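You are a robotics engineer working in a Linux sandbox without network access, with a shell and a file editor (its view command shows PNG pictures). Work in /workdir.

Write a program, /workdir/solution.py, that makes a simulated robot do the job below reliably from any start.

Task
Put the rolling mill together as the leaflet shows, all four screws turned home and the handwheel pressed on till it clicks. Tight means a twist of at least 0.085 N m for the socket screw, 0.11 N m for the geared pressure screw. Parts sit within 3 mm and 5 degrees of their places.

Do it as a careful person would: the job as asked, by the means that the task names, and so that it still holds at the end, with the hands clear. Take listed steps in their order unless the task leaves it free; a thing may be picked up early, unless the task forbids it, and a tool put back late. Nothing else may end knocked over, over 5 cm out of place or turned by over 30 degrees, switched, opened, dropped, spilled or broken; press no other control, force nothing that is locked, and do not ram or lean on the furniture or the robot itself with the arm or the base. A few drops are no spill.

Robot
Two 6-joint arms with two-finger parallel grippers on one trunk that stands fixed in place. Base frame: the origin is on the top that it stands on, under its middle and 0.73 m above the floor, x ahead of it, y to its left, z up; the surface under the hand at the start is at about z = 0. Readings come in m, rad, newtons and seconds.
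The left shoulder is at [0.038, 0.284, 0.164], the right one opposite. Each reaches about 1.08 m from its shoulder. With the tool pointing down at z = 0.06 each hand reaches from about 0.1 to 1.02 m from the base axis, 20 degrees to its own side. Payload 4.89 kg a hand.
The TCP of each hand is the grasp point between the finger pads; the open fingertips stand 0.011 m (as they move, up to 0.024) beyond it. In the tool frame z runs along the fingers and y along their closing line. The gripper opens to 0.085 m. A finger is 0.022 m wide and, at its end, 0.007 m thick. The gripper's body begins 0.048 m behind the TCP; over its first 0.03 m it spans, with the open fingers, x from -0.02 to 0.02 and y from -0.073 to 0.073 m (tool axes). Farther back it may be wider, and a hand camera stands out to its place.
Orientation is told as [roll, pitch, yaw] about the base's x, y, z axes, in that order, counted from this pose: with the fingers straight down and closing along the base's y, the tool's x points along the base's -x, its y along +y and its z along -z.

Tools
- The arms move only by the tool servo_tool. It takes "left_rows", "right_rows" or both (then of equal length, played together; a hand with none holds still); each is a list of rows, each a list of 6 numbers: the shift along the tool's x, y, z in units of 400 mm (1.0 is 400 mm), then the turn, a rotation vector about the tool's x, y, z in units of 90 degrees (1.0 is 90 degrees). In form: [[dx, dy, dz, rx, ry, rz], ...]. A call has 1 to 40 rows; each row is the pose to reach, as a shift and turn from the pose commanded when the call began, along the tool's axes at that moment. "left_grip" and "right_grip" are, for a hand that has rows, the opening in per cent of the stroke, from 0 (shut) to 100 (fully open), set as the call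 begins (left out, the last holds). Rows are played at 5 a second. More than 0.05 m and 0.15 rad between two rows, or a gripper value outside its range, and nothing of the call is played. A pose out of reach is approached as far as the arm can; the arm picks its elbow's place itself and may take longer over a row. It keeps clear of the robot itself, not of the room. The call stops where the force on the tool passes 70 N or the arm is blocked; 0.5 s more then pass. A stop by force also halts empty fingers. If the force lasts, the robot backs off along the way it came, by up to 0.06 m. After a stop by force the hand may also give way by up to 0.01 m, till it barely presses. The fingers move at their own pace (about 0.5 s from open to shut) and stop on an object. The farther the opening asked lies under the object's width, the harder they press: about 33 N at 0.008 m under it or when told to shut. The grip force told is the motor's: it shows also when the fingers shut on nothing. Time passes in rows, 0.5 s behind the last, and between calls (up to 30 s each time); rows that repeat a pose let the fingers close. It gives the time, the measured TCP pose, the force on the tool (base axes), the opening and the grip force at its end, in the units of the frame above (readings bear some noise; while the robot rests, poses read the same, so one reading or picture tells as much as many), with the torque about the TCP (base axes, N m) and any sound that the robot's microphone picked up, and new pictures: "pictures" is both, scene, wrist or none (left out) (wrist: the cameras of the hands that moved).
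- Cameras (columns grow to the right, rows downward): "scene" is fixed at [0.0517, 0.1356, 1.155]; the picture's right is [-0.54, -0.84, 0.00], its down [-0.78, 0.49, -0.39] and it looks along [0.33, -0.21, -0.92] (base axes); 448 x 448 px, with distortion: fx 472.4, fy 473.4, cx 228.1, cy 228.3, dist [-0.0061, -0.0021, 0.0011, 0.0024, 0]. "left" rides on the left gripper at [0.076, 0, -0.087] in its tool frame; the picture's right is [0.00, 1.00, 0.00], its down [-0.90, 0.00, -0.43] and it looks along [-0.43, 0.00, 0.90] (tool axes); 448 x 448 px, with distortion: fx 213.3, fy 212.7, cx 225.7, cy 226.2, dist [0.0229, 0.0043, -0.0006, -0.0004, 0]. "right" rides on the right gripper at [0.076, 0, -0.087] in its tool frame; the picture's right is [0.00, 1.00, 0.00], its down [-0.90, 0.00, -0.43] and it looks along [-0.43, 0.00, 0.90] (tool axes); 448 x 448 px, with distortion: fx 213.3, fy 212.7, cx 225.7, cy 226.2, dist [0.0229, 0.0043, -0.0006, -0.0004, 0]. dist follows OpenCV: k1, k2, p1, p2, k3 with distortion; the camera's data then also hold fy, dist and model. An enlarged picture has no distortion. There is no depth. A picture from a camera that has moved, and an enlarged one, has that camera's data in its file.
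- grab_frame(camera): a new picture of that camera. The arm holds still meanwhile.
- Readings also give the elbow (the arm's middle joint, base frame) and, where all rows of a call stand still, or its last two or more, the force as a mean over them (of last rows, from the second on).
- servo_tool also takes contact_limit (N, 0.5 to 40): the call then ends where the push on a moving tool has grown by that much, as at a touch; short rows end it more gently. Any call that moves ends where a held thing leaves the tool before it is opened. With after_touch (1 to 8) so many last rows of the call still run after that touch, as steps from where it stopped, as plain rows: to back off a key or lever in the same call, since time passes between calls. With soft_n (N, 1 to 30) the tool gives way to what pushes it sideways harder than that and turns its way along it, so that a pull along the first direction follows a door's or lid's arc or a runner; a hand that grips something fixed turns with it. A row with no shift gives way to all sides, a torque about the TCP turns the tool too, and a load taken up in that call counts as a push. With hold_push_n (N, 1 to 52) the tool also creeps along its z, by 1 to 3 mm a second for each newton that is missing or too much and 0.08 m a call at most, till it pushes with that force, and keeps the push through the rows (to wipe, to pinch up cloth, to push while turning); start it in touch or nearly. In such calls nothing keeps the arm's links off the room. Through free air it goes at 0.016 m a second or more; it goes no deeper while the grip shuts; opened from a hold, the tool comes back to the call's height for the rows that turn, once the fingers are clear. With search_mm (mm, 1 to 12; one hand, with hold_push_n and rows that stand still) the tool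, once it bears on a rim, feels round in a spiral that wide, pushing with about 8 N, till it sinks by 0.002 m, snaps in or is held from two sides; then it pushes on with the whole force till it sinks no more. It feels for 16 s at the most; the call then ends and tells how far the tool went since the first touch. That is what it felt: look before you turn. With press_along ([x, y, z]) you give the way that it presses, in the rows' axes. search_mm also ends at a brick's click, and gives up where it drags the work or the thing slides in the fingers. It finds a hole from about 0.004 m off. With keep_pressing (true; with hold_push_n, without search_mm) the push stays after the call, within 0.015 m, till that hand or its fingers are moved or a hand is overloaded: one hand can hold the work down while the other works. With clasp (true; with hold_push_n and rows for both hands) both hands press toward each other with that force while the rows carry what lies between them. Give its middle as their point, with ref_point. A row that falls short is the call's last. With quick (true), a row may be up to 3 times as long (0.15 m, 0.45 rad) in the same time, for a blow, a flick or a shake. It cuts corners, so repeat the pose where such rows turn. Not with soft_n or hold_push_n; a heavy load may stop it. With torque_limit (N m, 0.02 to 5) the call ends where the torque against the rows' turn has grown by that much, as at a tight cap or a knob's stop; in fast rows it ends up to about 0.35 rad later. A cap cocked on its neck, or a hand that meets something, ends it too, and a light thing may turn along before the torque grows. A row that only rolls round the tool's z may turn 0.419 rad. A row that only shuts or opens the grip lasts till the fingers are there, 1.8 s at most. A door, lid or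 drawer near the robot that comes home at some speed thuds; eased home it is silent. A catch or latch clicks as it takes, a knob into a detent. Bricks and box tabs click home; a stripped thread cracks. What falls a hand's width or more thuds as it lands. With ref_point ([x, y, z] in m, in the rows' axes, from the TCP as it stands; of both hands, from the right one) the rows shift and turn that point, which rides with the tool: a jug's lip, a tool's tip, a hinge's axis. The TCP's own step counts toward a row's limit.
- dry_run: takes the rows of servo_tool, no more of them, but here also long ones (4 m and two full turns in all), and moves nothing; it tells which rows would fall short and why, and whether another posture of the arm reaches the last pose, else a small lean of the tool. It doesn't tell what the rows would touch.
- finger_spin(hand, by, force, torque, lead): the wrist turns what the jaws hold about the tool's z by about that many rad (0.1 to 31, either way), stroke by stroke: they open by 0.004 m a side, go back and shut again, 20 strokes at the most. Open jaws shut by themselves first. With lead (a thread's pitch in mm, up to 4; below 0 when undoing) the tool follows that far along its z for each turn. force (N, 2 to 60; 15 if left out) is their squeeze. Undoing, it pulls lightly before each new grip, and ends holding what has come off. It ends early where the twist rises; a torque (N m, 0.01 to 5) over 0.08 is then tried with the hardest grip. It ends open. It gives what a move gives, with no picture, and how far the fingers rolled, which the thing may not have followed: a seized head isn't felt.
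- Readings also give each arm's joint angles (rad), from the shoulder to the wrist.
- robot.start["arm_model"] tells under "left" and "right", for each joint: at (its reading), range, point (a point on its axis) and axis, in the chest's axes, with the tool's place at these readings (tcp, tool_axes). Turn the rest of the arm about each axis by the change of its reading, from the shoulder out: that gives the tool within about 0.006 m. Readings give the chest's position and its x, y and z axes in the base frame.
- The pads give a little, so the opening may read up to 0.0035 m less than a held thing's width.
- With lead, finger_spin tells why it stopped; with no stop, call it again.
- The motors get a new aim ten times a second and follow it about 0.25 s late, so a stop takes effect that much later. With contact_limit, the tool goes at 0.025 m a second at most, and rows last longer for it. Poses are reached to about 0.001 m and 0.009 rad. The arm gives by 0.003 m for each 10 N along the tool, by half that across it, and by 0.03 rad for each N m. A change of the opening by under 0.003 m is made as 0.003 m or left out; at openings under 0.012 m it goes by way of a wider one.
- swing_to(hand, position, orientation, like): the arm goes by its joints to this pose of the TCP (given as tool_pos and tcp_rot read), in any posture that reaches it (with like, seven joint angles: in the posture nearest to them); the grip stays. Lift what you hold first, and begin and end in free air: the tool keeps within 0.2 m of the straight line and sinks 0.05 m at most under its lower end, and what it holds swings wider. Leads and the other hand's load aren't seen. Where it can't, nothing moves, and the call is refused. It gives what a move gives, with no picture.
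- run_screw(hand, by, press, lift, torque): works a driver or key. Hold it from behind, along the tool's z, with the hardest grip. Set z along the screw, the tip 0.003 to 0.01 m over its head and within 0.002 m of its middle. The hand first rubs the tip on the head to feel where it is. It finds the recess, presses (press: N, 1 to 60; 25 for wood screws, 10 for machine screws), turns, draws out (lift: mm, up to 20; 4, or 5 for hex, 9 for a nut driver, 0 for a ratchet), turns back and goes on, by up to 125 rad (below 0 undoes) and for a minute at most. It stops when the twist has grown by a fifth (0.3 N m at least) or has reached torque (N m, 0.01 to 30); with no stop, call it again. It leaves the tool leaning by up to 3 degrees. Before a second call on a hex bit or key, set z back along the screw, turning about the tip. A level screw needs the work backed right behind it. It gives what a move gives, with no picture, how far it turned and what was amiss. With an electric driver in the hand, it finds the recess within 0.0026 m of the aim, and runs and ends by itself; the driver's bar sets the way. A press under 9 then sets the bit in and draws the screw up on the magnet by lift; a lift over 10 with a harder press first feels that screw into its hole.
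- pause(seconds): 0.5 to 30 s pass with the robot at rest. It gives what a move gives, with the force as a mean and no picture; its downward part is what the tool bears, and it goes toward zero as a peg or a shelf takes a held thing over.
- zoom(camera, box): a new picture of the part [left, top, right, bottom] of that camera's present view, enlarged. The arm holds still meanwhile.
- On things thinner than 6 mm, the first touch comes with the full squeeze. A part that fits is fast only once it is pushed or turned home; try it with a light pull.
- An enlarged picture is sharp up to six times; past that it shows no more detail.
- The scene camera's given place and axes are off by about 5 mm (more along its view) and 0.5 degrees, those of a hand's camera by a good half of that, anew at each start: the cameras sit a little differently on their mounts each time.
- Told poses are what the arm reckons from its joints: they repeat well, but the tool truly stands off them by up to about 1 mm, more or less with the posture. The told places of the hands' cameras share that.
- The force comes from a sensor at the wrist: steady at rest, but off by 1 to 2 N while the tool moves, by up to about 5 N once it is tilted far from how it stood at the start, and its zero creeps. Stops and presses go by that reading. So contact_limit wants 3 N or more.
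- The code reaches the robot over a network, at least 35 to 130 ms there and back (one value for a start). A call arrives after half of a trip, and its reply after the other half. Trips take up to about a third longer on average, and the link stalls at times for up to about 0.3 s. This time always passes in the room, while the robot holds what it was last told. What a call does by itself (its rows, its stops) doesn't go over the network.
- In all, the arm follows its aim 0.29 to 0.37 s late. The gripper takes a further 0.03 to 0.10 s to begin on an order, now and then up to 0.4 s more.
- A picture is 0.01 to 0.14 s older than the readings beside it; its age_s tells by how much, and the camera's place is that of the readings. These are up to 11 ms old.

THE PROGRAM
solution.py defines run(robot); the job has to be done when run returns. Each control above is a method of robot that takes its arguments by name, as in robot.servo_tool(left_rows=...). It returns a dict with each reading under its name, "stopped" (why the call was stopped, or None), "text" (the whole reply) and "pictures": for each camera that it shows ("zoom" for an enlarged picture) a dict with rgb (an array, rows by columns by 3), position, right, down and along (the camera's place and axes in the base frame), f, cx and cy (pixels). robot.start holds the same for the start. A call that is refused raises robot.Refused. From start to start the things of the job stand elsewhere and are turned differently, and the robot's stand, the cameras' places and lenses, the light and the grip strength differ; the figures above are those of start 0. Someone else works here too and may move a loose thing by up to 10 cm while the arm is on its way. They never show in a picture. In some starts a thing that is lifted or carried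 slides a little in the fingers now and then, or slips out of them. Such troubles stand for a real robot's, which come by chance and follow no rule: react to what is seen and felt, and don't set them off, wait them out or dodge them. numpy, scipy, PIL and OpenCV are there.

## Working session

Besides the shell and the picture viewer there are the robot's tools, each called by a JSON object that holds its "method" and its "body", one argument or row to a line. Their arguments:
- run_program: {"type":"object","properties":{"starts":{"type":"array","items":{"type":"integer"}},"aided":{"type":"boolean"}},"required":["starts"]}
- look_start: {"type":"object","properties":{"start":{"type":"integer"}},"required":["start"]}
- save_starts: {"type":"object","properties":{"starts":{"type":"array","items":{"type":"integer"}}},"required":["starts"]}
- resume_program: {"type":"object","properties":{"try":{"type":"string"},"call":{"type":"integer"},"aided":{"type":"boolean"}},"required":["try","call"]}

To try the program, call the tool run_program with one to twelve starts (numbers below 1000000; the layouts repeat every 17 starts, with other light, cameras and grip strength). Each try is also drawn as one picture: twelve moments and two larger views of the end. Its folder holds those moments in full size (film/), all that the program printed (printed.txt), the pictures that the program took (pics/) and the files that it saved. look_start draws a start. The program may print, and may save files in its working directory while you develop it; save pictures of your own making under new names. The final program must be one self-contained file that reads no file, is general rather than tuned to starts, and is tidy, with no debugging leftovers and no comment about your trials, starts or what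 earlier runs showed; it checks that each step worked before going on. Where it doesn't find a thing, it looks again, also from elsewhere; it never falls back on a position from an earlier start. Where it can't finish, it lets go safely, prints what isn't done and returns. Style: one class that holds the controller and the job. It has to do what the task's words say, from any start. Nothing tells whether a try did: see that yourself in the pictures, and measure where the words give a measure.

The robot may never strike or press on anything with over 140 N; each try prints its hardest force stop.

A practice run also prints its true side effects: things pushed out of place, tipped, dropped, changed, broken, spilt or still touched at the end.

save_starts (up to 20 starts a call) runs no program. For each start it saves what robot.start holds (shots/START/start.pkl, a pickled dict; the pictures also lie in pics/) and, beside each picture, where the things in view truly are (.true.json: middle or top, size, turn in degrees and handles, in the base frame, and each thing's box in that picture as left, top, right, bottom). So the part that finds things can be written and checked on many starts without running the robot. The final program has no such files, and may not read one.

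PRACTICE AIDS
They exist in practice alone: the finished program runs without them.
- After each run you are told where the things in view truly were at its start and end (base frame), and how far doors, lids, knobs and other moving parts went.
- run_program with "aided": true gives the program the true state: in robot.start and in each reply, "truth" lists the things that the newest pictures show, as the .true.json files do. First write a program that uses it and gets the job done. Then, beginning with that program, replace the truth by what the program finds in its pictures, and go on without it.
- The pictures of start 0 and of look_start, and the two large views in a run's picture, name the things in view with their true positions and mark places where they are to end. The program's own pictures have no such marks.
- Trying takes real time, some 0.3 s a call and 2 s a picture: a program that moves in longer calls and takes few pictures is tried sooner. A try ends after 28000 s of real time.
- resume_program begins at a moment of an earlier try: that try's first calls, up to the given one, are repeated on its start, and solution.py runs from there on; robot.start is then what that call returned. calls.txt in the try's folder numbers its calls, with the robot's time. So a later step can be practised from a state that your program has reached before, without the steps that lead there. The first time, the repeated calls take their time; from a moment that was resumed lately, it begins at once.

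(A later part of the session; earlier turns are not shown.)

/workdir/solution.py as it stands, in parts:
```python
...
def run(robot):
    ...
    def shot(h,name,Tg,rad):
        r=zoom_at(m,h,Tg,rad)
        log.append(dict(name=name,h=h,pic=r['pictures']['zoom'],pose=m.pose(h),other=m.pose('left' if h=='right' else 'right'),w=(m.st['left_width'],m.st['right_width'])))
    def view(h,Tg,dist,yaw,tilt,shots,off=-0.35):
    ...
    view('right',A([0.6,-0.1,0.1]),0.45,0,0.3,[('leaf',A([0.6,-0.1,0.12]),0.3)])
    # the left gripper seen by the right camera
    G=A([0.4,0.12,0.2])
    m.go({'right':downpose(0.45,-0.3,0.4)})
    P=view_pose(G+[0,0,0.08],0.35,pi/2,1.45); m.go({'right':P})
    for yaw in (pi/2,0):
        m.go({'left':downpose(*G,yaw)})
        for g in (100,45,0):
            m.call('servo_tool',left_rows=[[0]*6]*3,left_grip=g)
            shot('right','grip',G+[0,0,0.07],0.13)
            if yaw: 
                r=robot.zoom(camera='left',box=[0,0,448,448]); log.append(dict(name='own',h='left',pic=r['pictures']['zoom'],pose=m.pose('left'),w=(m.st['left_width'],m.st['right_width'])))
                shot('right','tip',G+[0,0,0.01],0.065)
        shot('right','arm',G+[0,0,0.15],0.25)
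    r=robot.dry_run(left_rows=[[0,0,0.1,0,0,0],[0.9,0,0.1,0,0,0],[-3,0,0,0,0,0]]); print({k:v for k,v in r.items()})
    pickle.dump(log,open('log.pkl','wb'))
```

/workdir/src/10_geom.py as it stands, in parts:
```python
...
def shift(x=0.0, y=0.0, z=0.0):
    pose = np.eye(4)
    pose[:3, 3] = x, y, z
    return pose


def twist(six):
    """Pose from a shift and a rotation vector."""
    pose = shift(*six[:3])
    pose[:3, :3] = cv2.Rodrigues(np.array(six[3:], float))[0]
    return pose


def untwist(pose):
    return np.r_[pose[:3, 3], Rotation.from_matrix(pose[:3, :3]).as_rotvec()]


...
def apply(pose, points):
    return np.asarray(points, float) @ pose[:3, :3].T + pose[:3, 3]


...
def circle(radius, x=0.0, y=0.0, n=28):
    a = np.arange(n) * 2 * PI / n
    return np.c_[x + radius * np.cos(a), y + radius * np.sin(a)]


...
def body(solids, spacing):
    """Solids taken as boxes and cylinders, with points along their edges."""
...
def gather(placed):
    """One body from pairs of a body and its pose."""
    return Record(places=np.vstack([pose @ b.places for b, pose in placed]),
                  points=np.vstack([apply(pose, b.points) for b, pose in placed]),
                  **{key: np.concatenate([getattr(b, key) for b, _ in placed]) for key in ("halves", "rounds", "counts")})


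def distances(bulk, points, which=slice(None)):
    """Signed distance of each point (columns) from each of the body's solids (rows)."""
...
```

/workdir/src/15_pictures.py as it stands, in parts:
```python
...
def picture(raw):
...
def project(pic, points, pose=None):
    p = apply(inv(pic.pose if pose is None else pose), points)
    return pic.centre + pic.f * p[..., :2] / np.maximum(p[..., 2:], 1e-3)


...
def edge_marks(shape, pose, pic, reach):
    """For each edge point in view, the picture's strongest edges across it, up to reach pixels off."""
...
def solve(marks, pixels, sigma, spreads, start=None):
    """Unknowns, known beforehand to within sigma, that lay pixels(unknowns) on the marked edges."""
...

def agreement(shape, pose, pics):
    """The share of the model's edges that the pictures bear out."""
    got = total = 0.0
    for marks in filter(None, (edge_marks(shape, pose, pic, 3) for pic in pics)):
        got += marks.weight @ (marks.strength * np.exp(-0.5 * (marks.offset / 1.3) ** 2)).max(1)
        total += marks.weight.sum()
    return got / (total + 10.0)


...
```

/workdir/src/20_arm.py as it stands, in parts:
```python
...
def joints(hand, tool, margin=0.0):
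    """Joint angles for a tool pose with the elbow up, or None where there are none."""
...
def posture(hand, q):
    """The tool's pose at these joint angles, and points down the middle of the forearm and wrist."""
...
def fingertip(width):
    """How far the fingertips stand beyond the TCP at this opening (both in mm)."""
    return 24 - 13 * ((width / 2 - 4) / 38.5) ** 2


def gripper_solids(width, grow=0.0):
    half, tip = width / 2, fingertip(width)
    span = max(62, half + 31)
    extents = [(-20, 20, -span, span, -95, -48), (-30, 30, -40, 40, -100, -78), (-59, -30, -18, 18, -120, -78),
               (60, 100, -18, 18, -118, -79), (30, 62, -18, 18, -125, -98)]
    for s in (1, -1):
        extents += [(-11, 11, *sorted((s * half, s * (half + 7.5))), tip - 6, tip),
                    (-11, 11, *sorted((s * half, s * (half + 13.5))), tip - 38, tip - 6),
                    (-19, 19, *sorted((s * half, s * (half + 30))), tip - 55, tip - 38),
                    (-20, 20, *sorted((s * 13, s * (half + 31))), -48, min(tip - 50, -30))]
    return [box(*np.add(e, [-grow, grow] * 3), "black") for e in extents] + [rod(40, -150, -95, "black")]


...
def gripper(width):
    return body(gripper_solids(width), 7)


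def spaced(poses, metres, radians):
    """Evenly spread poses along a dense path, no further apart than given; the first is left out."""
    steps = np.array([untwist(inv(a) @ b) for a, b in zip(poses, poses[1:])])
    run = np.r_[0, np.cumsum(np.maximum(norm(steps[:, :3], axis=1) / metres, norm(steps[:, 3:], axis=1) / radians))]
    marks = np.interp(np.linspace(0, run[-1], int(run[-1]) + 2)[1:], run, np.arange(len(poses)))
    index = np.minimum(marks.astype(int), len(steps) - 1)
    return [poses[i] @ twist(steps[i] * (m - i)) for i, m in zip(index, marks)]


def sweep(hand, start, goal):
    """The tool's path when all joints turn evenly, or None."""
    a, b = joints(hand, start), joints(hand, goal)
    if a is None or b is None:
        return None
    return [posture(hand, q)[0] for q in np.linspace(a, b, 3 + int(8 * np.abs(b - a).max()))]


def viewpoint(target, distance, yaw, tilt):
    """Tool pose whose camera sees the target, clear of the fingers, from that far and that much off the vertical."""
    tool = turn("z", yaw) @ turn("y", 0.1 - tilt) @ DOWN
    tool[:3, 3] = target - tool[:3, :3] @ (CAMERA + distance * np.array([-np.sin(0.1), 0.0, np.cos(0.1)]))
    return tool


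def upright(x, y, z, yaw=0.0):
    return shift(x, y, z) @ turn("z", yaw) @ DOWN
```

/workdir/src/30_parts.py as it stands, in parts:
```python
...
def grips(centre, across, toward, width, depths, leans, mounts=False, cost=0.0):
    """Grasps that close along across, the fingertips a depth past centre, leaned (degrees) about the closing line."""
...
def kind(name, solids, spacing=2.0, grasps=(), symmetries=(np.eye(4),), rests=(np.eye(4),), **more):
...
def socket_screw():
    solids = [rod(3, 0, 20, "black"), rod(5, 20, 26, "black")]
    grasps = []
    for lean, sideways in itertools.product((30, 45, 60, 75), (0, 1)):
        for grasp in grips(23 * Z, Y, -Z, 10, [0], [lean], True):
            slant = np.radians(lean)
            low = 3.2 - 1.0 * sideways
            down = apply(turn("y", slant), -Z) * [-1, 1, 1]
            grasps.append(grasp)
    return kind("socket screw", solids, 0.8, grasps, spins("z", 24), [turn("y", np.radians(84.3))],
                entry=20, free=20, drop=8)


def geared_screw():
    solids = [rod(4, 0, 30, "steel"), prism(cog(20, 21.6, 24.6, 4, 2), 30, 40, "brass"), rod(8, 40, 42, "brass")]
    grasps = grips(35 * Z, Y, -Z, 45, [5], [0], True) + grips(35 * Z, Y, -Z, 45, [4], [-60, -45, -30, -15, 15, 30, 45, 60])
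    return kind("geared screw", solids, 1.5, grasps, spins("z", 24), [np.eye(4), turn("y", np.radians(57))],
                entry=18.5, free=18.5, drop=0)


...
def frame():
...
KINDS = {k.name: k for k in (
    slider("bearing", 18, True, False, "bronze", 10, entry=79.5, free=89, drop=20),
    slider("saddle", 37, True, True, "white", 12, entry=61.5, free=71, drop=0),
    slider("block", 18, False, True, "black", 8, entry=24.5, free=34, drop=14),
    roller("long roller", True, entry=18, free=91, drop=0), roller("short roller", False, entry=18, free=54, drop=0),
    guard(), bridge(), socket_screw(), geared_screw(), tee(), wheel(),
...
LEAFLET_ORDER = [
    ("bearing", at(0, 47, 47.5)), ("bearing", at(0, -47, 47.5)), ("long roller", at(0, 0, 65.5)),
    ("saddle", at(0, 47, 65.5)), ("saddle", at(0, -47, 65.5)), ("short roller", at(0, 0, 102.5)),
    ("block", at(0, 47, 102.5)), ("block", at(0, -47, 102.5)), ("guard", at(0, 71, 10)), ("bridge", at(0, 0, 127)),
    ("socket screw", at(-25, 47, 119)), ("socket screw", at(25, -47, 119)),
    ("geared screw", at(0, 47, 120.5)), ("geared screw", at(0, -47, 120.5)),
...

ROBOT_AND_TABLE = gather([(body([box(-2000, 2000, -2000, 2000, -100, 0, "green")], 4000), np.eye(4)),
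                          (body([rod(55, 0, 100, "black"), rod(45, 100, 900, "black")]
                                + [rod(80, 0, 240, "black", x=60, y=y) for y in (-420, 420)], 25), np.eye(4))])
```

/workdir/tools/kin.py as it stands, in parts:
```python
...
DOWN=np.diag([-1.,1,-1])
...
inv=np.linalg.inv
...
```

View /workdir/v/a.png

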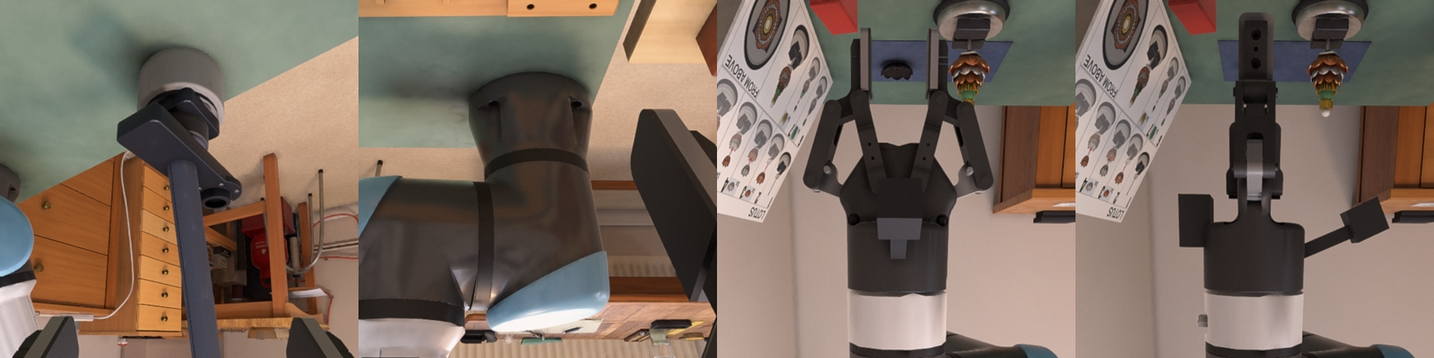

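```bash
cd /workdir; python - <<'E'
s=open('src/30_parts.py').read()
a=s.index("    grasps = []\n    for lean, sideways"); b=s.index('    return kind("socket screw"')
s=s[:a]+'''    grasps = []
    for lean in (30, 45, 60, 75):
        slant = np.radians(lean)
        edge = np.array([np.cos(slant), 0, -np.sin(slant)])
        corner = 3.4 / (np.cos(slant) - 0.1 * np.sin(slant))
        grasps += grips(19.5 * Z + (11 - min(corner, 20)) * edge, Y, -Z, 10, [0], [lean], True)
'''+s[b:]
s=s.replace('''ROBOT_AND_TABLE = gather([(body([box(-2000, 2000, -2000, 2000, -100, 0, "green")], 4000), np.eye(4)),
                          (body([rod(55, 0, 100, "black"), rod(45, 100, 900, "black")]
                                + [rod(80, 0, 240, "black", x=60, y=y) for y in (-420, 420)], 25), np.eye(4))])
''','''TRUNK = body([rod(55, 0, 100, "black"), box(-45, 45, -100, 100, 100, 170, "black"), rod(35, 170, 900, "black"),
              rod(78, 0, 240, "black", x=60, y=420), rod(78, 0, 240, "black", x=60, y=-420)], 25)
''')
open('src/30_parts.py','w').write(s)
E
cat > src/50_control.py <<'E'
# ---------------------------------------------------------------- the controller and the job

PARKED = {"left": upright(0.38, 0.6, 0.45), "right": upright(0.38, -0.6, 0.45)}
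STAND_OFF = 0.1


class RollingMill:
    """Finds the parts of the rolling mill and puts it together. A step that goes wrong raises RuntimeError."""

    def __init__(self, robot):
        self.robot = robot
        self.readings = dict(robot.start)
        self.cameras = {}
        for hand in HANDS:
            pic = picture(robot.start["pictures"][hand])
            self.cameras[hand] = Record(mount=inv(self.tool(hand)) @ pic.told, f=pic.f, centre=pic.centre,
                                        error=np.eye(4), frame=None)
        self.things = []
        self.frame = None
        self.held = None

    # ------------------------------------------------------------ moving

    def call(self, control, **arguments):
        reply = getattr(self.robot, control)(**arguments)
        self.readings.update(reply)
        return reply

    def tool(self, hand):
        pose = shift(*self.readings[hand + "_tool_pos"])
        pose[:3, :3] = Rotation.from_euler("xyz", self.readings[hand + "_tcp_rot"]).as_matrix()
        return pose @ DOWN

    def width(self, hand):
        return self.readings[hand + "_width"] / MM

    def rows(self, hand, poses):
        back = inv(self.tool(hand))
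        return {hand + "_rows": [(untwist(back @ pose) / ROW_UNITS).tolist() for pose in poses]}

    def play(self, hand, poses, **options):
        """Goes through the poses; tells whether it got through without a stop."""
        for first in range(0, len(poses), 18):
            reply = self.call("servo_tool", **self.rows(hand, poses[first:first + 18]), **options)
            self.check_hold(hand)
            if reply["stopped"]:
                return False
        return True

    def check_hold(self, hand):
        if self.held and self.held.hand == hand:
            self.held.part.pose = self.tool(hand) @ self.held.grip
            if self.width(hand) < self.held.width - 5:
                part, self.held = self.held.part, None
                part.state = "lost"
                raise RuntimeError(f"the {part.kind.name} slipped out")

    def fingers(self, hand, width):
        self.call("servo_tool", **{hand + "_rows": [[0.0] * 6], hand + "_grip": float(np.clip(width / 0.85, 0, 100))})

    def glide(self, hand, goal, limit=None, stride=0.02):
        """A straight move, which ends at a push of limit newtons; tells whether it got there."""
        options = {"contact_limit": limit} if limit else {}
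        return self.play(hand, spaced([self.tool(hand), goal], stride, 0.12), **options)

    def settle(self, hand, goal):
        for _ in range(3):
            error = untwist(inv(self.tool(hand)) @ goal)
            if norm(error[:3]) < 0.15 * MM and norm(error[3:]) < 0.002:
                break
            self.glide(hand, goal)

    def scenery(self, *left_out):
        left_out += (self.held.part,) if self.held else ()
        return gather([(TRUNK, np.eye(4))] + [(t.kind.bulk, t.pose) for t in self.things
                                              if t.state != "lost" and not any(t is o for o in left_out)])

    @staticmethod
    def clearance(world, hand, tool, width, load=(), enough=0.03):
        """How far the arm, the gripper and its load keep from the things around; below zero if out of reach."""
        q = joints(hand, tool, 0.04)
        if q is None:
            return -1.0
        spine = posture(hand, q)[1]
        arm = min(distances(world, spine).min(), spine[:, 2].min()) - 0.05
        moving = gather([(gripper(round(width)), tool)] + [(bulk, tool @ grip) for bulk, grip in load])
        return min(arm, gap(moving, world, enough)) if moving.points[:, 2].min() > 0 else -1.0

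    def feasible(self, hand, path):
        """Whether the arm itself can follow the path."""
        poses = spaced([self.tool(hand)] + path, 0.1, 0.35)
        return f"{hand} hand would fall short" not in self.robot.dry_run(**self.rows(hand, poses[:40]))

    def route(self, hand, goal, then=()):
        """Legs of a way to the goal over everything on the table, or None."""
        start, world, width = self.tool(hand), self.scenery(), self.width(hand)
        load = [(self.held.part.kind.bulk, self.held.grip)] if self.held and self.held.hand == hand else []
        outline = gather([(gripper(round(width)), np.eye(4))] + load).points
        ends = [(pose, self.clearance(world, hand, pose, width, load)) for pose in (start, goal)]
        if ends[1][1] < 0:
            return None

        def raised(pose, height):
            return shift(z=max(0.0, height - apply(pose, outline)[:, 2].min())) @ pose

        def roomy(pose):
            need = min([0.02] + [room + 0.15 * norm(untwist(inv(end) @ pose)[:3]) for end, room in ends])
            return self.clearance(world, hand, pose, width, load) > need - 2 * MM

        away = untwist(inv(start) @ goal)
        short = norm(away[:3]) < 0.13 and norm(away[3:]) < 0.5
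        hub = upright(0.45, 0.3 * MIRROR[hand][1, 1], 0.42)
        for between, height in itertools.product(([], [hub]), [0.0] * int(short) + [0.14, 0.21, 0.29]):
            stops = [raised(start, height), *between, raised(goal, height)]
            legs = [[start, stops[0]], *(sweep(hand, a, b) for a, b in zip(stops, stops[1:])), [stops[-1], goal]]
            if all(legs):
                legs = [leg for leg in legs if norm(untwist(inv(leg[0]) @ leg[-1])) > 1e-6] or [[start, goal]]
                if all(roomy(p) for leg in legs for p in spaced(leg, 0.03, 0.2)) \
                        and self.feasible(hand, [p for leg in legs for p in leg] + list(then)):
                    return legs
        return None

    def travel(self, hand, goal, then=()):
        """Takes the hand to the goal through free air, if there is a way, and the poses in then can follow."""
        other = HANDS[hand == "left"]
        if goal is not PARKED[hand] and norm(self.tool(other)[:3, 3] - PARKED[other][:3, 3]) > 0.03:
            self.travel(other, PARKED[other])
        legs = self.route(hand, goal, then)
        if legs is None:
            return False
        if not self.play(hand, [p for leg in legs for p in spaced(leg, 0.044, 0.13) + [leg[-1]]][:-1]):
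            raise RuntimeError(f"the {hand} arm was stopped on its way")
        return norm(self.tool(hand)[:3, 3] - goal[:3, 3]) < 0.01

E
cat > src/60_look.py <<'E'
    # ------------------------------------------------------------ looking

    def enlarge(self, hand, column, row, half):
        camera = self.cameras[hand]
        half = int(np.clip(half, 37, 224))
        column, row = (int(np.clip(v, half, 448 - half)) for v in (column, row))
        reply = self.robot.zoom(camera=hand, box=[column - half, row - half, column + half, row + half])
        pic = picture(reply["pictures"]["zoom"])
        pic.hand, pic.pose = hand, pic.told @ camera.error
        pic.own = [(gripper_solids(self.width(hand), 2.0), self.tool(hand))]
        return pic

    def snap(self, hand, centre, radius):
        """An enlarged picture of what lies within radius of a point."""
        camera = self.cameras[hand]
        x, y, z = apply(inv(self.tool(hand) @ camera.mount), centre)
        return self.enlarge(hand, *camera.centre + camera.f * np.array([x, y]) / z, camera.f * radius / z)

    def portrait(self, hand, thing, spare=0.012):
        return self.snap(hand, middle(thing), thing.kind.radius + spare)

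    def cover(self, thing, pics):
        """Notes in each picture what may stand in front of the thing."""
        for pic in pics:
            eye, ray = pic.pose[:3, 3], middle(thing) - pic.pose[:3, 3]
            pic.covers = list(pic.own)
            for other in self.things:
                nearest = eye + ray * np.clip((middle(other) - eye) @ ray / (ray @ ray), 0, 1)
                if other is not thing and other.state != "lost" \
                        and norm(middle(other) - nearest) < other.kind.radius + thing.kind.radius:
                    pic.covers.append((other.kind.solids, other.pose))

    def match(self, thing, pics, sigma, reaches=(12, 6, 3), axes=np.eye(3), starts=(np.eye(4),)):
        """The thing's pose that fits the pictures best, and how well it does."""
        self.cover(thing, pics)
        poses = [fit(thing.kind.shape, thing.pose @ start, pics, sigma, reaches, axes) for start in starts]
        scores = [agreement(thing.kind.shape, pose, pics) for pose in poses]
        return poses[int(np.argmax(scores))], max(scores)

    def set_frame(self, pose):
        self.frame.pose = pose
        for thing in self.things:
            if thing.state == "mounted":
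                thing.pose = pose @ thing.seat

    def calibrate(self, hand):
        """Finds how the hand's camera sits on its mount from views all round the frame."""
        camera, shape, pics = self.cameras[hand], self.frame.kind.shape, []
        for yaw, tilt in ((-2.9, 0.35), (-1.5, 0.6), (0.0, 0.1), (0.0, 0.6), (1.5, 0.6), (2.9, 0.35)):
            if self.travel(hand, viewpoint(middle(self.frame), 0.28, yaw, tilt)):
                pics.append(self.portrait(hand, self.frame, 0.0))
        start, x = self.frame.pose, np.zeros(12)
        sigma = np.array([0.005, 0.005, 0.002, 0.003, 0.003, 0.03] + [0.003] * 3 + [0.006] * 3)
        for reach in (20, 12, 6, 3, 3) * bool(pics):
            self.cover(self.frame, pics)
            marks = list(filter(None, (edge_marks(shape, self.frame.pose, pic, reach) for pic in pics)))
            x = solve(marks, lambda v: [project(m.pic, apply(start @ twist(v[:6]), shape.points[m.seen]),
                                                m.pic.told @ twist(v[6:])) for m in marks],
                      sigma, np.geomspace(reach / 1.7, max(reach / 4, 0.9), 6), x)
            self.set_frame(start @ twist(x[:6]))
            for pic in pics:
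                pic.pose = pic.told @ twist(x[6:])
        camera.error, camera.frame = twist(x[6:]), self.frame.pose
        return pics

    def aim(self, hand):
        """Measures how the held part sits in the fingers and where the frame stands, both from here."""
        part, tool = self.held.part, self.tool(hand)
        pic = self.portrait(hand, part, 0.006)
        part.pose, score = self.match(part, [pic], [0.003, 0.0003, 0.002, 0.005, 0.06, 0.005], (24, 12, 6, 3),
                                      tool[:3, :3])
        self.held.grip = inv(tool) @ part.pose
        self.set_frame(self.cameras[hand].frame)
        pic = self.snap(hand, apply(self.frame.pose, [0, 0, 0.1]), 0.085)
        self.set_frame(self.match(self.frame, [pic], [0.002, 0.002, 0.001, 0, 0, 0.003], (8, 4, 3))[0])
        return score

E
cat >> src/30_parts.py <<'E'
def middle(thing):
    return apply(thing.pose, thing.kind.centre)


E
cat > src/70_handle.py <<'E'
    # ------------------------------------------------------------ choosing a grasp

    def pickings(self, world, hand, part_kind, pose, grasp):
        """The best way to take a part at this pose with this grasp, or None."""
        now, options = joints(hand, self.tool(hand)), []
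        for symmetry in part_kind.symmetries:
            tool = pose @ symmetry @ grasp.pose
            q, over = joints(hand, tool, 0.1), joints(hand, tool @ shift(z=-STAND_OFF), 0.1)
            if tool[2, 2] < -0.3 and q is not None and over is not None:
                cost = grasp.cost + 3 * (1 + tool[2, 2]) + 0.1 * np.abs(q - now).max() + 4 * max(0.0, q[2] - 2.45)
                options.append((cost, tool))
        best = None
        for cost, tool in sorted(options, key=lambda o: o[0]):
            if best and best.cost <= cost:
                break
            if apply(tool, gripper(grasp.width).points)[:, 2].min() < 0.9 * MM \
                    or any(norm(untwist(inv(tool) @ bad)) < 0.1 for bad in self.barred[hand]):
                continue
            path = [tool @ shift(z=-d) for d in (0.0, 0.015, 0.04, 0.07, STAND_OFF)] + [shift(z=0.04) @ tool]
            for spare in (20, 12, 7):
                opening = min(grasp.width + spare, 85)
                room = self.clearance(world, hand, tool, opening, enough=0.008)
                if room > 0.8 * MM:
                    room = min([room, self.clearance(world, hand, tool, grasp.width, enough=0.008)]
                               + [self.clearance(world, hand, p, opening, enough=0.008) for p in path[1:]])
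                total = cost + 0.03 * (20 - spare) + 3 * (1 - room / 0.008) ** 2
                if room > 0.8 * MM and (not best or total < best.cost):
                    best = Record(cost=total, hand=hand, grasp=grasp, tool=tool, opening=opening)
                if room > 0.006:
                    break
        return best

    def placings(self, world, hand, part_kind, seat, grasp):
        """The best way to bring a part held with this grasp to its seat, or None."""
        best, way = None, self.way_in(part_kind)
        for symmetry in part_kind.symmetries:
            tool = self.frame.pose @ seat @ symmetry @ grasp.pose
            q = joints(hand, tool, 0.15)
            if tool[2, 2] > -0.2 or q is None:
                continue
            cost = 2 * (1 + tool[2, 2]) + 0.05 * abs(q[5]) + 4 * max(0.0, q[2] - 2.45)
            if best and best.cost <= cost:
                continue
            short, opening = self.lowest(world, hand, tool, way, grasp.width, part_kind.drop), grasp.width + 7
            if short is None:
                continue
            path = [shift(*way * d * MM) @ tool for d in np.linspace(short, part_kind.free + 15, 5)[1:]]
            room = min(self.clearance(world, hand, p, opening, enough=0.008) for p in path + [path[-1] @ shift(z=-0.05)])
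            cost += 0.05 * short + (1 - room / 0.008) ** 2
            if room > 1.2 * MM and (not best or cost < best.cost):
                best = Record(cost=cost, tool=tool, short=short)
        return best

    def lowest(self, world, hand, tool, way, width, most):
        """How many mm short of the seat the hand has to stop to keep clear of the mill, or None."""
        for short in np.arange(0, most + 0.1, 1.0):
            pose = shift(*way * short * MM) @ tool
            if all(self.clearance(world, hand, pose, w, enough=0.003) > 1.5 * MM for w in (width, width + 7)):
                return short
        return None

    def way_in(self, part_kind):
        """The direction from a part's seat back to where it comes from."""
        return self.frame.pose[:3, :3] @ (-Y if part_kind.name == "wheel" else Z)

    def plan(self, part, seat, hands=HANDS):
        """The best hand and grasp that take the part straight to its seat, or None."""
        world, best = self.scenery(part), None
        for hand, grasp in itertools.product(hands, [g for g in part.kind.grasps if g.mounts]):
            pick = self.pickings(world, hand, part.kind, part.pose, grasp)
            if pick and (not best or pick.cost < best.cost):
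                pick.place = self.placings(world, hand, part.kind, seat, grasp)
                if pick.place:
                    pick.cost += pick.place.cost + 1.5 * (self.cameras[hand].frame is None)
                    best = pick if not best or pick.cost < best.cost else best
        return best

    # ------------------------------------------------------------ taking and putting

    def examine(self, hand, part, pics):
        """Fits a loose part to close pictures; tells whether the last of them shows it there."""
        starts = [turn("z", k * PI / 30) for k in range(3)] if part.kind.name in ("geared screw", "tee") else [np.eye(4)]
        part.pose, _ = self.match(part, pics, [0.005, 0.005, 0.003, 0.1, 0.1, 0.15], (24, 12, 6, 3), starts=starts)
        return agreement(part.kind.shape, part.pose, pics[-1:]) > 0.25

    def take(self, part, choose):
        """Looks at the part from close by and grips it in the way that choose finds; returns that choice."""
        pics, chosen = [], choose(HANDS)
        for _ in range(8):
            if chosen is None:
                return None
            hand, over = chosen.hand, chosen.tool @ shift(z=-STAND_OFF)
            if self.cameras[hand].frame is None:
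                self.calibrate(hand)
            pics = [pic for pic in pics if pic.hand == hand]
            away = untwist(inv(self.tool(hand)) @ over)
            if len(pics) > 1 and norm(away[:3]) < 0.02 and norm(away[3:]) < 0.3:
                break
            if abs(self.width(hand) - chosen.opening) > 3:
                self.fingers(hand, chosen.opening)
            if not pics and any(self.travel(hand, shift(z=0.04) @ over @ shift(y=side)) for side in (0.1, -0.1)):
                pics.append(self.portrait(hand, part, 0.02))
            if not self.travel(hand, over, [chosen.tool, shift(z=0.04) @ chosen.tool]):
                self.barred[hand].append(chosen.tool)
                chosen = choose(HANDS)
                continue
            pics.append(self.portrait(hand, part))
            if not self.examine(hand, part, pics):
                part.state = "lost"
                raise RuntimeError(f"the {part.kind.name} is not where it was")
            chosen = choose([hand]) or choose(HANDS)
        else:
            return None
        self.grip(part, chosen)
        return chosen

    def grip(self, part, chosen):
        hand, tool, width = chosen.hand, chosen.tool, chosen.grasp.width
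        if abs(self.width(hand) - chosen.opening) > 3:
            self.fingers(hand, chosen.opening)
        self.glide(hand, tool @ shift(z=-0.06))
        arrived = self.glide(hand, tool @ shift(z=-0.004), 6)
        if arrived:
            self.settle(hand, tool @ shift(z=-0.003))
            self.glide(hand, tool, 6, 0.002)
            self.fingers(hand, 0)
        if not arrived or not -4.5 < self.width(hand) - width < 3:
            self.fingers(hand, chosen.opening)
            self.glide(hand, self.tool(hand) @ shift(z=-STAND_OFF))
            part.state = "lost"
            raise RuntimeError(f"the fingers missed the {part.kind.name}")
        self.held = Record(hand=hand, part=part, grip=inv(self.tool(hand)) @ tool @ inv(tool) @ part.pose,
                           width=self.width(hand))
        self.held.grip = inv(tool) @ part.pose
        self.held.nominal = self.held.grip
        self.glide(hand, shift(z=0.04) @ tool, stride=0.01)

    def let_go(self, hand, spare=7):
        held, self.held = self.held, None
        self.fingers(hand, held.width + spare + 1.5)

    def insert(self, part, seat, chosen):
        """Brings the held part to its seat, or as near to it as the fingers can."""
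        hand, part_kind = chosen.hand, part.kind
        way = self.way_in(part_kind)
        self.set_frame(self.cameras[hand].frame)
        place = self.placings(self.scenery(), hand, part_kind, seat, chosen.grasp)
        target = inv(self.frame.pose) @ place.tool @ self.held.nominal

        def tool_at(distance):
            return shift(*way * distance * MM) @ self.frame.pose @ target @ inv(self.held.grip)

        if not self.travel(hand, tool_at(part_kind.free + 15), [tool_at(place.short)]):
            raise RuntimeError(f"no way to the seat of the {part_kind.name}")
        self.aim(hand)
        self.glide(hand, tool_at(part_kind.entry + 4), 6)
        self.settle(hand, tool_at(part_kind.entry + 2))
        self.glide(hand, tool_at(part_kind.entry - 4), 5, 0.001)
        if self.glide(hand, tool_at(place.short + 3), 8) and place.short == 0:
            self.glide(hand, tool_at(-1.5), 5, 0.001)
        elif place.short:
            self.glide(hand, tool_at(place.short), 5, 0.002)
        part.seat = target
        return (self.tool(hand) @ self.held.grip - self.frame.pose @ target)[:3, 3] @ way / MM

E
cat > src/80_job.py <<'E'
    # ------------------------------------------------------------ the job

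    def mount(self, name, seat):
        self.barred = {hand: [] for hand in HANDS}
        loose = [t for t in self.things if t.kind.name == name and t.state == "loose"]
        plans = [(self.plan(t, seat), t) for t in loose]
        part = min(plans, key=lambda p: p[0].cost if p[0] else 99)[1]
        chosen = self.take(part, lambda hands: self.plan(part, seat, hands))
        if chosen is None:
            raise RuntimeError(f"no grasp for the {name}")
        hand = chosen.hand
        left = self.insert(part, seat, chosen)
        self.after_insert(part, seat, chosen, left)

    def after_insert(self, part, seat, chosen, left):
        hand = chosen.hand
        self.let_go(hand)
        part.state = "mounted"
        self.set_frame(self.frame.pose)
        self.glide(hand, self.tool(hand) @ shift(z=-0.03), 10)
        self.glide(hand, self.tool(hand) @ shift(z=-0.06))
E
cat > tools/dev.py <<'E'
"""development harness: logging, checkpoints, truth. Not part of the final program."""
import os,sys,pickle,time,json,traceback
import numpy as np, cv2
from PIL import Image
np.set_printoptions(precision=2,suppress=True,linewidth=200)
def attach(G):
    Base=G['RollingMill']; KINDS=G['KINDS']; untwist=G['untwist']; inv=np.linalg.inv; Record=G['Record']
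    U=np.array([1000]*3+[180/np.pi]*3)
    def f6(P): return np.array2string(untwist(P)*U,precision=2,separator=' ')
    G['f6']=f6
    class Counted:
        def __init__(s,r,n=0): s._r=r; s.n=n; s.start=r.start; s.Refused=r.Refused
        def __getattr__(s,k):
            f=getattr(s._r,k)
            def g(**kw):
                s.n+=1; return f(**kw)
            return g
    class Pk(pickle.Pickler):
        def persistent_id(s,o):
            for k,v in KINDS.items():
                if o is v: return k
    class Up(pickle.Unpickler):
        def persistent_load(s,k): return KINDS[k]
    class Dev(Base):
        verbose=True; nv=0
        def __init__(s,robot,resume=None):
            s.logf=open('log.txt','w',buffering=1); s.t0=time.time(); os.makedirs('v',exist_ok=True)
            if resume:
                s.__dict__.update(Up(open(resume,'rb')).load()); s.robot=Counted(robot,s.ncall); s.readings.update(robot.start)
            else: super().__init__(Counted(robot))
        def log(s,*a): print(f"[{s.robot.n} t{s.readings['t']:.0f} r{time.time()-s.t0:.0f}]",*a,file=s.logf)
        def checkpoint(s,name):
            s.ncall=s.robot.n
            d={k:v for k,v in s.__dict__.items() if k not in('robot','logf','t0')}
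            d['readings']={k:v for k,v in s.readings.items() if k!='pictures'}
            Pk(open(f'ck_{name}.pkl','wb')).dump(d); s.log('CHECKPOINT',name)
        def call(s,control,**kw):
            r=super().call(control,**kw)
            h=kw.get('hand') or ('left' if 'left_rows' in kw else 'right')
            if control!='servo_tool' or r['stopped'] or 'hold_push_n' in kw or 'sound' in r['text'] or h+'_grip' in kw:
                extra={k:v for k,v in r.items() if not k.startswith(('left_','right_','chest')) and k not in('text','pictures','t','truth') and v}
                s.log(' call',control,h,{k:v for k,v in kw.items() if 'rows' not in k and k!='hand'},'w%.1f'%s.width(h),'F',np.array(r[h+'_ft_force']),'T',np.array(r[h+'_torque']),extra)
            return r
        def glide(s,hand,goal,limit=None,stride=0.02):
            d=np.linalg.norm(s.tool(hand)[:3,3]-goal[:3,3])*1000
            ok=super().glide(hand,goal,limit,stride)
            if s.verbose: s.log(' glide %.1f'%d,limit,ok,'err',f6(inv(goal)@s.tool(hand)),'F',np.array(s.readings[hand+'_ft_force']))
            return ok
        def travel(s,hand,goal,then=()):
            ok=super().travel(hand,goal,then)
            if s.verbose or not ok: s.log(' travel',hand,goal[:3,3]*1000,ok,'err',f6(inv(goal)@s.tool(hand)) if ok else '')
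            return ok
        def draw(s,thing,pose,pics,tag):
            ims=[]
            for pic in pics:
                im=pic.rgb.copy(); sh=thing.kind.shape; i=G['showing'](sh,pose,pic)
                for x,y in G['project'](pic,G['apply'](pose,sh.points[i])): cv2.circle(im,(int(x*16),int(y*16)),14,(255,0,255),-1,cv2.LINE_AA,4)
                cv2.putText(im,f'{s.robot.n} {thing.kind.name} {tag}',(4,16),0,0.55,(255,255,0),1,cv2.LINE_AA); ims.append(im)
            s.nv+=1
            for k,im in enumerate(ims): Image.fromarray(im).save(f'v/{s.robot.n:04d}_{s.nv:03d}{"abcdefghij"[k%10]}.jpg',quality=90)
        def match(s,thing,pics,sigma,reaches=(12,6,3),axes=np.eye(3),starts=(np.eye(4),)):
            pose,score=super().match(thing,pics,sigma,reaches,axes,starts)
            A=np.eye(4); A[:3,:3]=axes; A[:3,3]=G['middle'](thing)
            s.log(' match',thing.kind.name,len(pics),'score %.2f'%score,'at',G['apply'](pose,thing.kind.centre)*1000,'moved',f6(inv(A)@pose@inv(thing.pose)@A))
            s.draw(thing,pose,pics,'%.2f'%score)
            return pose,score
        def calibrate(s,hand):
            v,s.verbose=s.verbose,False
            pics=super().calibrate(hand); s.verbose=v
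            s.log('calib',hand,len(pics),f6(s.cameras[hand].error),'frame',f6(s.frame.pose),[round(G['agreement'](s.frame.kind.shape,s.frame.pose,[p]),2) for p in pics])
            return pics
        def grip(s,part,c):
            s.log('grip',part.kind.name,c.hand,'cost %.2f'%c.cost,'open',c.opening,'tool z',c.tool[:3,2],'at',c.tool[:3,3]*1000)
            return super().grip(part,c)
        def insert(s,part,seat,c):
            r=super().insert(part,seat,c); s.log('inserted',part.kind.name,'left',r); return r
    return Dev
def start0(m,G):
    at,turn,K,Record=G['at'],G['turn'],G['KINDS'],G['Record']; d=np.radians
    def add(n,x,y,z,yaw,state='loose',post=np.eye(4)):
        t=Record(kind=K[n],pose=at(x,y,z)@turn('z',yaw)@post,state=state); m.things.append(t); return t
    m.frame=add('frame',378,-80,0,0,'fixed'); add('rest',313.5,156,0,0.05,'fixed'); add('board',462,-295.5,0,0.017,'fixed'); add('key',464,-438,0,0.017,'fixed')
    add('leaflet',542,-117.5,0,0,'fixed'); add('leaflet',560,560,0,0,'fixed')
    for n,x,y,a in (('bearing',157,-10,-71),('bearing',642,243,86),('saddle',504,103,-78),('saddle',551,254,110),('block',248,7,166),('block',476,-30,-135)): add(n,x,y,0,d(a+90))
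    add('long roller',277.5,154,31,0.05); add('short roller',349.5,158,31,0.05); add('guard',456,237,0,1.807); add('bridge',196,-94,0,1.324)
    add('geared screw',310,-74,0,0); add('geared screw',491,-154,0,0)
    for t in json.load(open('/workdir/shots/0/pics/000_scene.true.json'))['things']:
        if t['name'] in('socket screw','geared tee handle'): print(t,file=m.logf)
    add('wheel',462,-295.5,53,0.017)
    return add
E
cat > build.sh <<'E'
#!/bin/bash
# build.sh FOOTER  -> solution.py
cd /workdir; cat src/[0-9]*.py > solution.py; cat "$1" >> solution.py; python -c "
import importlib.util as u; s=u.spec_from_file_location('s','/workdir/solution.py'); m=u.module_from_spec(s); s.loader.exec_module(m)"
E
chmod +x build.sh; mkdir -p foot
cat > foot/a.py <<'E'


def run(robot):
    import sys, traceback
    sys.path.insert(0, '/workdir/tools')
    import dev
    m = dev.attach(globals())(robot)
    dev.start0(m, globals())
    try:
        for k, (name, seat) in enumerate(LEAFLET_ORDER[:3]):
            m.checkpoint(k)
            m.mount(name, seat)
        m.checkpoint(k + 1)
    except Exception:
        traceback.print_exc(file=m.logf); print('failed')
E
time ./build.sh foot/a.py; python - <<'E'
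import json
for c in ('scene','left','right'):
    for t in json.load(open(f'/workdir/shots/0/pics/000_{c}.true.json'))['things']:
        if t['name'] in('socket screw','geared tee handle'): print(t)
E
```

```text
{'name': 'geared tee handle', 'centre': [0.397, -0.439, 0.027], 'size': [0.07, 0.045, 0.042], 'yaw': -169.0, 'tilt': 0, 'foot_top_z': [0.006, 0.048], 'box': [329, 174, 351, 197]}
{'name': 'socket screw', 'centre': [0.224, -0.173, 0.004], 'size': [0.01, 0.01, 0.026], 'yaw': -175.0, 'tilt': 83, 'foot_top_z': [-0.004, 0.011], 'box': [292, 287, 299, 298]}
{'name': 'geared tee handle', 'centre': [0.397, -0.439, 0.027], 'size': [0.07, 0.045, 0.042], 'yaw': -169.0, 'tilt': 0, 'foot_top_z': [0.006, 0.048]}
{'name': 'socket screw', 'centre': [0.224, -0.173, 0.004], 'size': [0.01, 0.01, 0.026], 'yaw': -175.0, 'tilt': 83, 'foot_top_z': [-0.004, 0.011]}
{'name': 'geared tee handle', 'centre': [0.397, -0.439, 0.027], 'size': [0.07, 0.045, 0.042], 'yaw': -169.0, 'tilt': 0, 'foot_top_z': [0.006, 0.048]}
{'name': 'socket screw', 'centre': [0.224, -0.173, 0.004], 'size': [0.01, 0.01, 0.026], 'yaw': -175.0, 'tilt': 83, 'foot_top_z': [-0.004, 0.011]}
real	0m1.242s
user	0m1.173s
sys	0m0.109s
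```

```bash
cd /workdir; cat > tools/off.py <<'E'
import sys,os,pickle,time
sys.path.insert(0,'/workdir/tools'); os.makedirs('/tmp/off',exist_ok=True)
import glob
for f in sorted(glob.glob('/workdir/src/[0-9]*.py')): exec(compile(open(f).read(),f,'exec'))
import dev
from dev import Image
class Fake:
    Refused=ValueError
    def __init__(s,k=0): s.start=pickle.load(open(f'/workdir/shots/{k}/start.pkl','rb'))
    def dry_run(s,**kw): return {}
Dev=dev.attach(globals())
def new(k=0,resume=None):
    os.chdir('/tmp/off'); return Dev(Fake(k),resume)
E
python - <<'E'
exec(open('/workdir/tools/off.py').read())
m=new(); add=dev.start0(m,globals()); m.barred={h:[] for h in HANDS}
add('tee',397,-439,6,0.19); add('socket screw',224+13,-173,3,0,post=turn('y',-1.47));add('socket screw',224+13,-173,3,0,post=turn('y',-1.47))
for name,seat in LEAFLET_ORDER:
    t0=time.time(); part=[t for t in m.things if t.kind.name==name and t.state=='loose'][0]
    p=m.plan(part,seat)
    print(name,'%.1fs'%(time.time()-t0),p and (p.hand,round(p.cost,2),p.opening,p.tool[:3,2],p.place.short,p.place.tool[:3,2]))
    if p: t0=time.time(); r=m.route(p.hand,p.tool@shift(z=-.1)); print('   route',r and len(r),'%.1fs'%(time.time()-t0))
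    part.state='mounted'; part.pose=m.frame.pose@seat
E
```

```text
Traceback (most recent call last):
  File "<stdin>", line 1, in <module>
  File "<string>", line 4, in <module>
  File "/workdir/src/60_look.py", line 3
    def enlarge(self, hand, column, row, half):
IndentationError: unexpected indent
```

```bash
cd /workdir; python - <<'E'
s=open('tools/off.py').read()
s=s.replace("for f in sorted(glob.glob('/workdir/src/[0-9]*.py')): exec(compile(open(f).read(),f,'exec'))","open('/tmp/all.py','w').write(''.join(open(f).read() for f in sorted(glob.glob('/workdir/src/[0-9]*.py'))))\nexec(compile(open('/tmp/all.py').read(),'/tmp/all.py','exec'))")
open('tools/off.py','w').write(s)
E
cat > /tmp/t1.py <<'E'
exec(open('/workdir/tools/off.py').read())
m=new(); add=dev.start0(m,globals()); m.barred={h:[] for h in HANDS}
add('tee',397,-439,6,0.19); add('socket screw',224+13,-173,3,0,post=turn('y',-1.47));add('socket screw',224+13,-173,3,0,post=turn('y',-1.47))
for name,seat in LEAFLET_ORDER:
    t0=time.time(); part=[t for t in m.things if t.kind.name==name and t.state=='loose'][0]
    p=m.plan(part,seat)
    print(name,'%.1fs'%(time.time()-t0),p and (p.hand,round(float(p.cost),2),p.opening,p.tool[:3,2],float(p.place.short),p.place.tool[:3,2]),end='')
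    if p: t0=time.time(); r=m.route(p.hand,p.tool@shift(z=-.1)); print('   route',r and len(r),'%.1fs'%(time.time()-t0),end='')
    print(); part.state='mounted'; part.pose=m.frame.pose@seat
E
python /tmp/t1.py
```

```text
bearing 0.3s ('right', 2.96, 43, array([ 0.,  0., -1.]), 3.0, array([ 0.,  0., -1.]))   route 2 0.0s
bearing 0.1s ('left', 1.76, 51, array([ 0.,  0., -1.]), 3.0, array([ 0.,  0., -1.]))   route 2 0.0s
long roller 0.2s ('right', 1.67, 56, array([ 0.,  0., -1.]), 0.0, array([ 0.,  0., -1.]))   route 2 0.0s
saddle 0.1s ('left', 1.61, 51, array([ 0.,  0., -1.]), 0.0, array([ 0.,  0., -1.]))   route 2 0.0s
saddle 0.1s ('right', 1.62, 51, array([ 0.,  0., -1.]), 0.0, array([ 0.,  0., -1.]))   route 3 0.1s
short roller 0.1s ('right', 1.66, 56, array([ 0.,  0., -1.]), 0.0, array([ 0.,  0., -1.]))   route 2 0.1s
block 0.2s ('right', 2.18, 51, array([ 0.,  0., -1.]), 11.0, array([ 0.,  0., -1.]))   route 2 0.0s
block 0.2s ('left', 2.11, 51, array([ 0.,  0., -1.]), 10.0, array([ 0.,  0., -1.]))   route 2 0.0s
guard 0.1s ('left', 1.6, 74, array([ 0.,  0., -1.]), 0.0, array([ 0.,  0., -1.]))   route 1 0.0s
bridge 0.1s ('left', 1.63, 52, array([ 0.,  0., -1.]), 0.0, array([ 0.,  0., -1.]))   route 2 0.0s
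socket screw 0.2s None
socket screw 1.2s ('left', 5.84, 30, array([ 0.16,  0.  , -0.99]), 4.0, array([ 0.48,  0.84, -0.26]))   route 2 0.0s
geared screw 1.9s None
geared screw 0.3s ('left', 1.57, 65, array([ 0.,  0., -1.]), 0.0, array([ 0.,  0., -1.]))   route 2 0.0s
tee 0.3s ('left', 5.71, 37, array([ 0.09, -0.49, -0.87]), 0.0, array([ 0.  , -0.5 , -0.87]))   route 2 0.0s
wheel 0.1s None
```

{"method": "run_program", "body": {
  "starts": [0]
}}

```text
start 0: the program ran to its end; ended at 22 s after 24 calls; force stops 0; side effects: none; picture: runs/008_start0/film.png
truly, at the start (base frame, m): bronze bearing middle [0.157, -0.01, 0.009], turned -71.0 degrees; bronze bearing middle [0.642, 0.243, 0.009], turned 86.0 degrees; white nylon saddle middle [0.504, 0.103, 0.019], turned -78.0 degrees; white nylon saddle middle [0.551, 0.254, 0.019], turned 110.0 degrees; black pressure block middle [0.248, 0.007, 0.009], turned 166.0 degrees; black pressure block middle [0.476, -0.03, 0.009], turned -135.0 degrees; long roller middle [0.278, 0.149, 0.031], turned -177.0 degrees; short roller middle [0.349, 0.164, 0.031], turned -177.0 degrees; red gear guard middle [0.456, 0.237, 0.059], turned 13.0 degrees; blue bridge middle [0.197, -0.094, 0.02], turned 166.0 degrees; geared tee handle middle [0.397, -0.439, 0.027], turned -169.0 degrees; socket screw middle [0.224, -0.173, 0.004], turned -175.0 degrees; geared pressure screw middle [0.31, -0.074, 0.021], turned -76.0 degrees; geared pressure screw middle [0.491, -0.154, 0.021], turned 51.0 degrees; black handwheel middle [0.462, -0.292, 0.053], turned 1.0 degrees; yellow hex key middle [0.464, -0.438, 0.064], turned -89.0 degrees
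truly, at the end (base frame, m): bronze bearing middle [0.157, -0.01, 0.009], turned -71.0 degrees; bronze bearing middle [0.642, 0.243, 0.009], turned 86.0 degrees; white nylon saddle middle [0.504, 0.103, 0.019], turned -78.0 degrees; white nylon saddle middle [0.551, 0.254, 0.019], turned 110.0 degrees; black pressure block middle [0.248, 0.007, 0.009], turned 166.0 degrees; black pressure block middle [0.476, -0.03, 0.009], turned -135.0 degrees; long roller middle [0.278, 0.149, 0.031], turned -177.0 degrees; short roller middle [0.349, 0.164, 0.031], turned -177.0 degrees; red gear guard middle [0.456, 0.237, 0.059], turned 13.0 degrees; blue bridge middle [0.197, -0.094, 0.02], turned 166.0 degrees; geared tee handle middle [0.397, -0.439, 0.027], turned -169.0 degrees; socket screw middle [0.389, -0.324, 0.01], turned -174.0 degrees; socket screw middle [0.224, -0.173, 0.004], turned -175.0 degrees; geared pressure screw middle [0.31, -0.074, 0.021], turned -76.0 degrees; geared pressure screw middle [0.491, -0.154, 0.021], turned 51.0 degrees; black handwheel middle [0.462, -0.292, 0.053], turned 1.0 degrees
failed
```

```bash
cd /workdir; cat runs/008_start0/log.txt | cut -c1-260; tail -8 runs/008_start0/calls.txt | cut -c1-200
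```

```text
{'name': 'geared tee handle', 'centre': [0.397, -0.439, 0.027], 'size': [0.07, 0.045, 0.042], 'yaw': -169.0, 'tilt': 0, 'foot_top_z': [0.006, 0.048], 'box': [329, 174, 351, 197]}
{'name': 'socket screw', 'centre': [0.224, -0.173, 0.004], 'size': [0.01, 0.01, 0.026], 'yaw': -175.0, 'tilt': 83, 'foot_top_z': [-0.004, 0.011], 'box': [292, 287, 299, 298]}
[0 t0 r0] CHECKPOINT 0
[24 t21 r29]  travel left [378.83 -65.2  265.03] False err 
Traceback (most recent call last):
  File "solution.py", line 1030, in run
    m.mount(name, seat)
    ~~~~~~~^^^^^^^^^^^^
  File "solution.py", line 1005, in mount
    chosen = self.take(part, lambda hands: self.plan(part, seat, hands))
  File "solution.py", line 926, in take
    self.calibrate(hand)
    ~~~~~~~~~~~~~~^^^^^^
  File "/workdir/tools/dev.py", line 69, in calibrate
    pics=super().calibrate(hand); s.verbose=v
  File "solution.py", line 812, in calibrate
    x = solve(marks, lambda v: [project(m.pic, apply(start @ twist(v[:6]), shape.points[m.seen]),
  File "solution.py", line 298, in solve
    slope = np.vstack(slopes)
ValueError: need at least one array to concatenate
17 21.1 s servo_tool
18 21.2 s zoom
19 21.4 s dry_run
20 21.5 s dry_run
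21 21.6 s dry_run
22 21.8 s dry_run
23 21.9 s dry_run
24 22.0 s dry_run
```

```bash
cd /workdir; wc -l src/* ; python - <<'E'
s=open('src/20_arm.py').read()
a=s.index("def gripper_solids"); b=s.index("def spaced")
s=s[:a]+'''def jaws(width, grow=0.0):
    """The palm and the fingers at this opening."""
    half, tip = width / 2, fingertip(width)
    span = max(62, half + 31)
    extents = [(-20, 20, -span, span, -95, -48)]
    for s in (1, -1):
        extents += [(-11, 11, *sorted((s * half, s * (half + 7.5))), tip - 6, tip),
                    (-11, 11, *sorted((s * half, s * (half + 13.5))), tip - 38, tip - 6),
                    (-19, 19, *sorted((s * half, s * (half + 30))), tip - 55, tip - 38),
                    (-20, 20, *sorted((s * 13, s * (half + 31))), -48, min(tip - 50, -30))]
    return [box(*np.add(e, [-grow, grow] * 3), "black") for e in extents]


@functools.cache
def gripper(width):
    """The whole hand with its camera, for telling distances."""
    return body(jaws(width) + [box(-30, 30, -40, 40, -100, -78, "black"), rod(40, -150, -95, "black"),
                               box(-59, -30, -18, 18, -120, -78, "black"), box(30, 62, -18, 18, -125, -98, "black"),
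                               box(60, 100, -18, 18, -118, -79, "black")], 7)


'''+s[b:]
open('src/20_arm.py','w').write(s)
E
sed -i 's/gripper_solids(/jaws(/' src/60_look.py
sed -i "s/^        def travel(s,hand,goal,then=()):/        def feasible(s,hand,path):\n            ok=super().feasible(hand,path)\n            if not ok: s.log('  dry',s.robot.last['text'][:330].replace('\\\\n',' | '))\n            return ok\n&/; s/s.n+=1; return f(\*\*kw)/s.n+=1; s.last=f(**kw); return s.last/" tools/dev.py
sed -i '/^    for t in json.load/,+1d' tools/dev.py
./build.sh foot/a.py
```

```text
  213 src/10_geom.py
  125 src/15_pictures.py
  111 src/20_arm.py
  172 src/30_parts.py
  134 src/50_control.py
   77 src/60_look.py
  165 src/70_handle.py
   21 src/80_job.py
 1018 total
```

{"method": "run_program", "body": {
  "starts": [0]
}}

```text
start 0: the program ran to its end; ended at 136 s after 112 calls; force stops 0; side effects: none; picture: runs/009_start0/film.png
truly, at the start (base frame, m): bronze bearing middle [0.157, -0.01, 0.009], turned -71.0 degrees; bronze bearing middle [0.642, 0.243, 0.009], turned 86.0 degrees; white nylon saddle middle [0.504, 0.103, 0.019], turned -78.0 degrees; white nylon saddle middle [0.551, 0.254, 0.019], turned 110.0 degrees; black pressure block middle [0.248, 0.007, 0.009], turned 166.0 degrees; black pressure block middle [0.476, -0.03, 0.009], turned -135.0 degrees; long roller middle [0.278, 0.149, 0.031], turned -177.0 degrees; short roller middle [0.349, 0.164, 0.031], turned -177.0 degrees; red gear guard middle [0.456, 0.237, 0.059], turned 13.0 degrees; blue bridge middle [0.197, -0.094, 0.02], turned 166.0 degrees; geared tee handle middle [0.397, -0.439, 0.027], turned -169.0 degrees; socket screw middle [0.224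, -0.173, 0.004], turned -175.0 degrees; geared pressure screw middle [0.31, -0.074, 0.021], turned -76.0 degrees; geared pressure screw middle [0.491, -0.154, 0.021], turned 51.0 degrees; black handwheel middle [0.462, -0.292, 0.053], turned 1.0 degrees; yellow hex key middle [0.464, -0.438, 0.064], turned -89.0 degrees
truly, at the end (base frame, m): bronze bearing middle [0.378, -0.127, 0.057], turned -90.0 degrees; bronze bearing middle [0.378, -0.033, 0.057], turned 90.0 degrees; white nylon saddle middle [0.504, 0.103, 0.019], turned -78.0 degrees; white nylon saddle middle [0.551, 0.254, 0.019], turned 110.0 degrees; black pressure block middle [0.248, 0.007, 0.009], turned 166.0 degrees; black pressure block middle [0.476, -0.03, 0.009], turned -135.0 degrees; long roller middle [0.378, -0.085, 0.066], turned 180.0 degrees; short roller middle [0.349, 0.164, 0.031], turned -177.0 degrees; red gear guard middle [0.456, 0.237, 0.059], turned 13.0 degrees; blue bridge middle [0.197, -0.094, 0.02], turned 166.0 degrees; geared tee handle middle [0.397, -0.439, 0.027], turned -169.0 degrees; socket screw middle [0.389, -0.324, 0.01], turned -174.0 degrees; socket screw middle [0.224, -0.173, 0.004], turned -175.0 degrees; geared pressure screw middle [0.31, -0.074, 0.021], turned -76.0 degrees; geared pressure screw middle [0.491, -0.154, 0.021], turned 51.0 degrees; black handwheel middle [0.462, -0.292, 0.053], turned 1.0 degrees
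```

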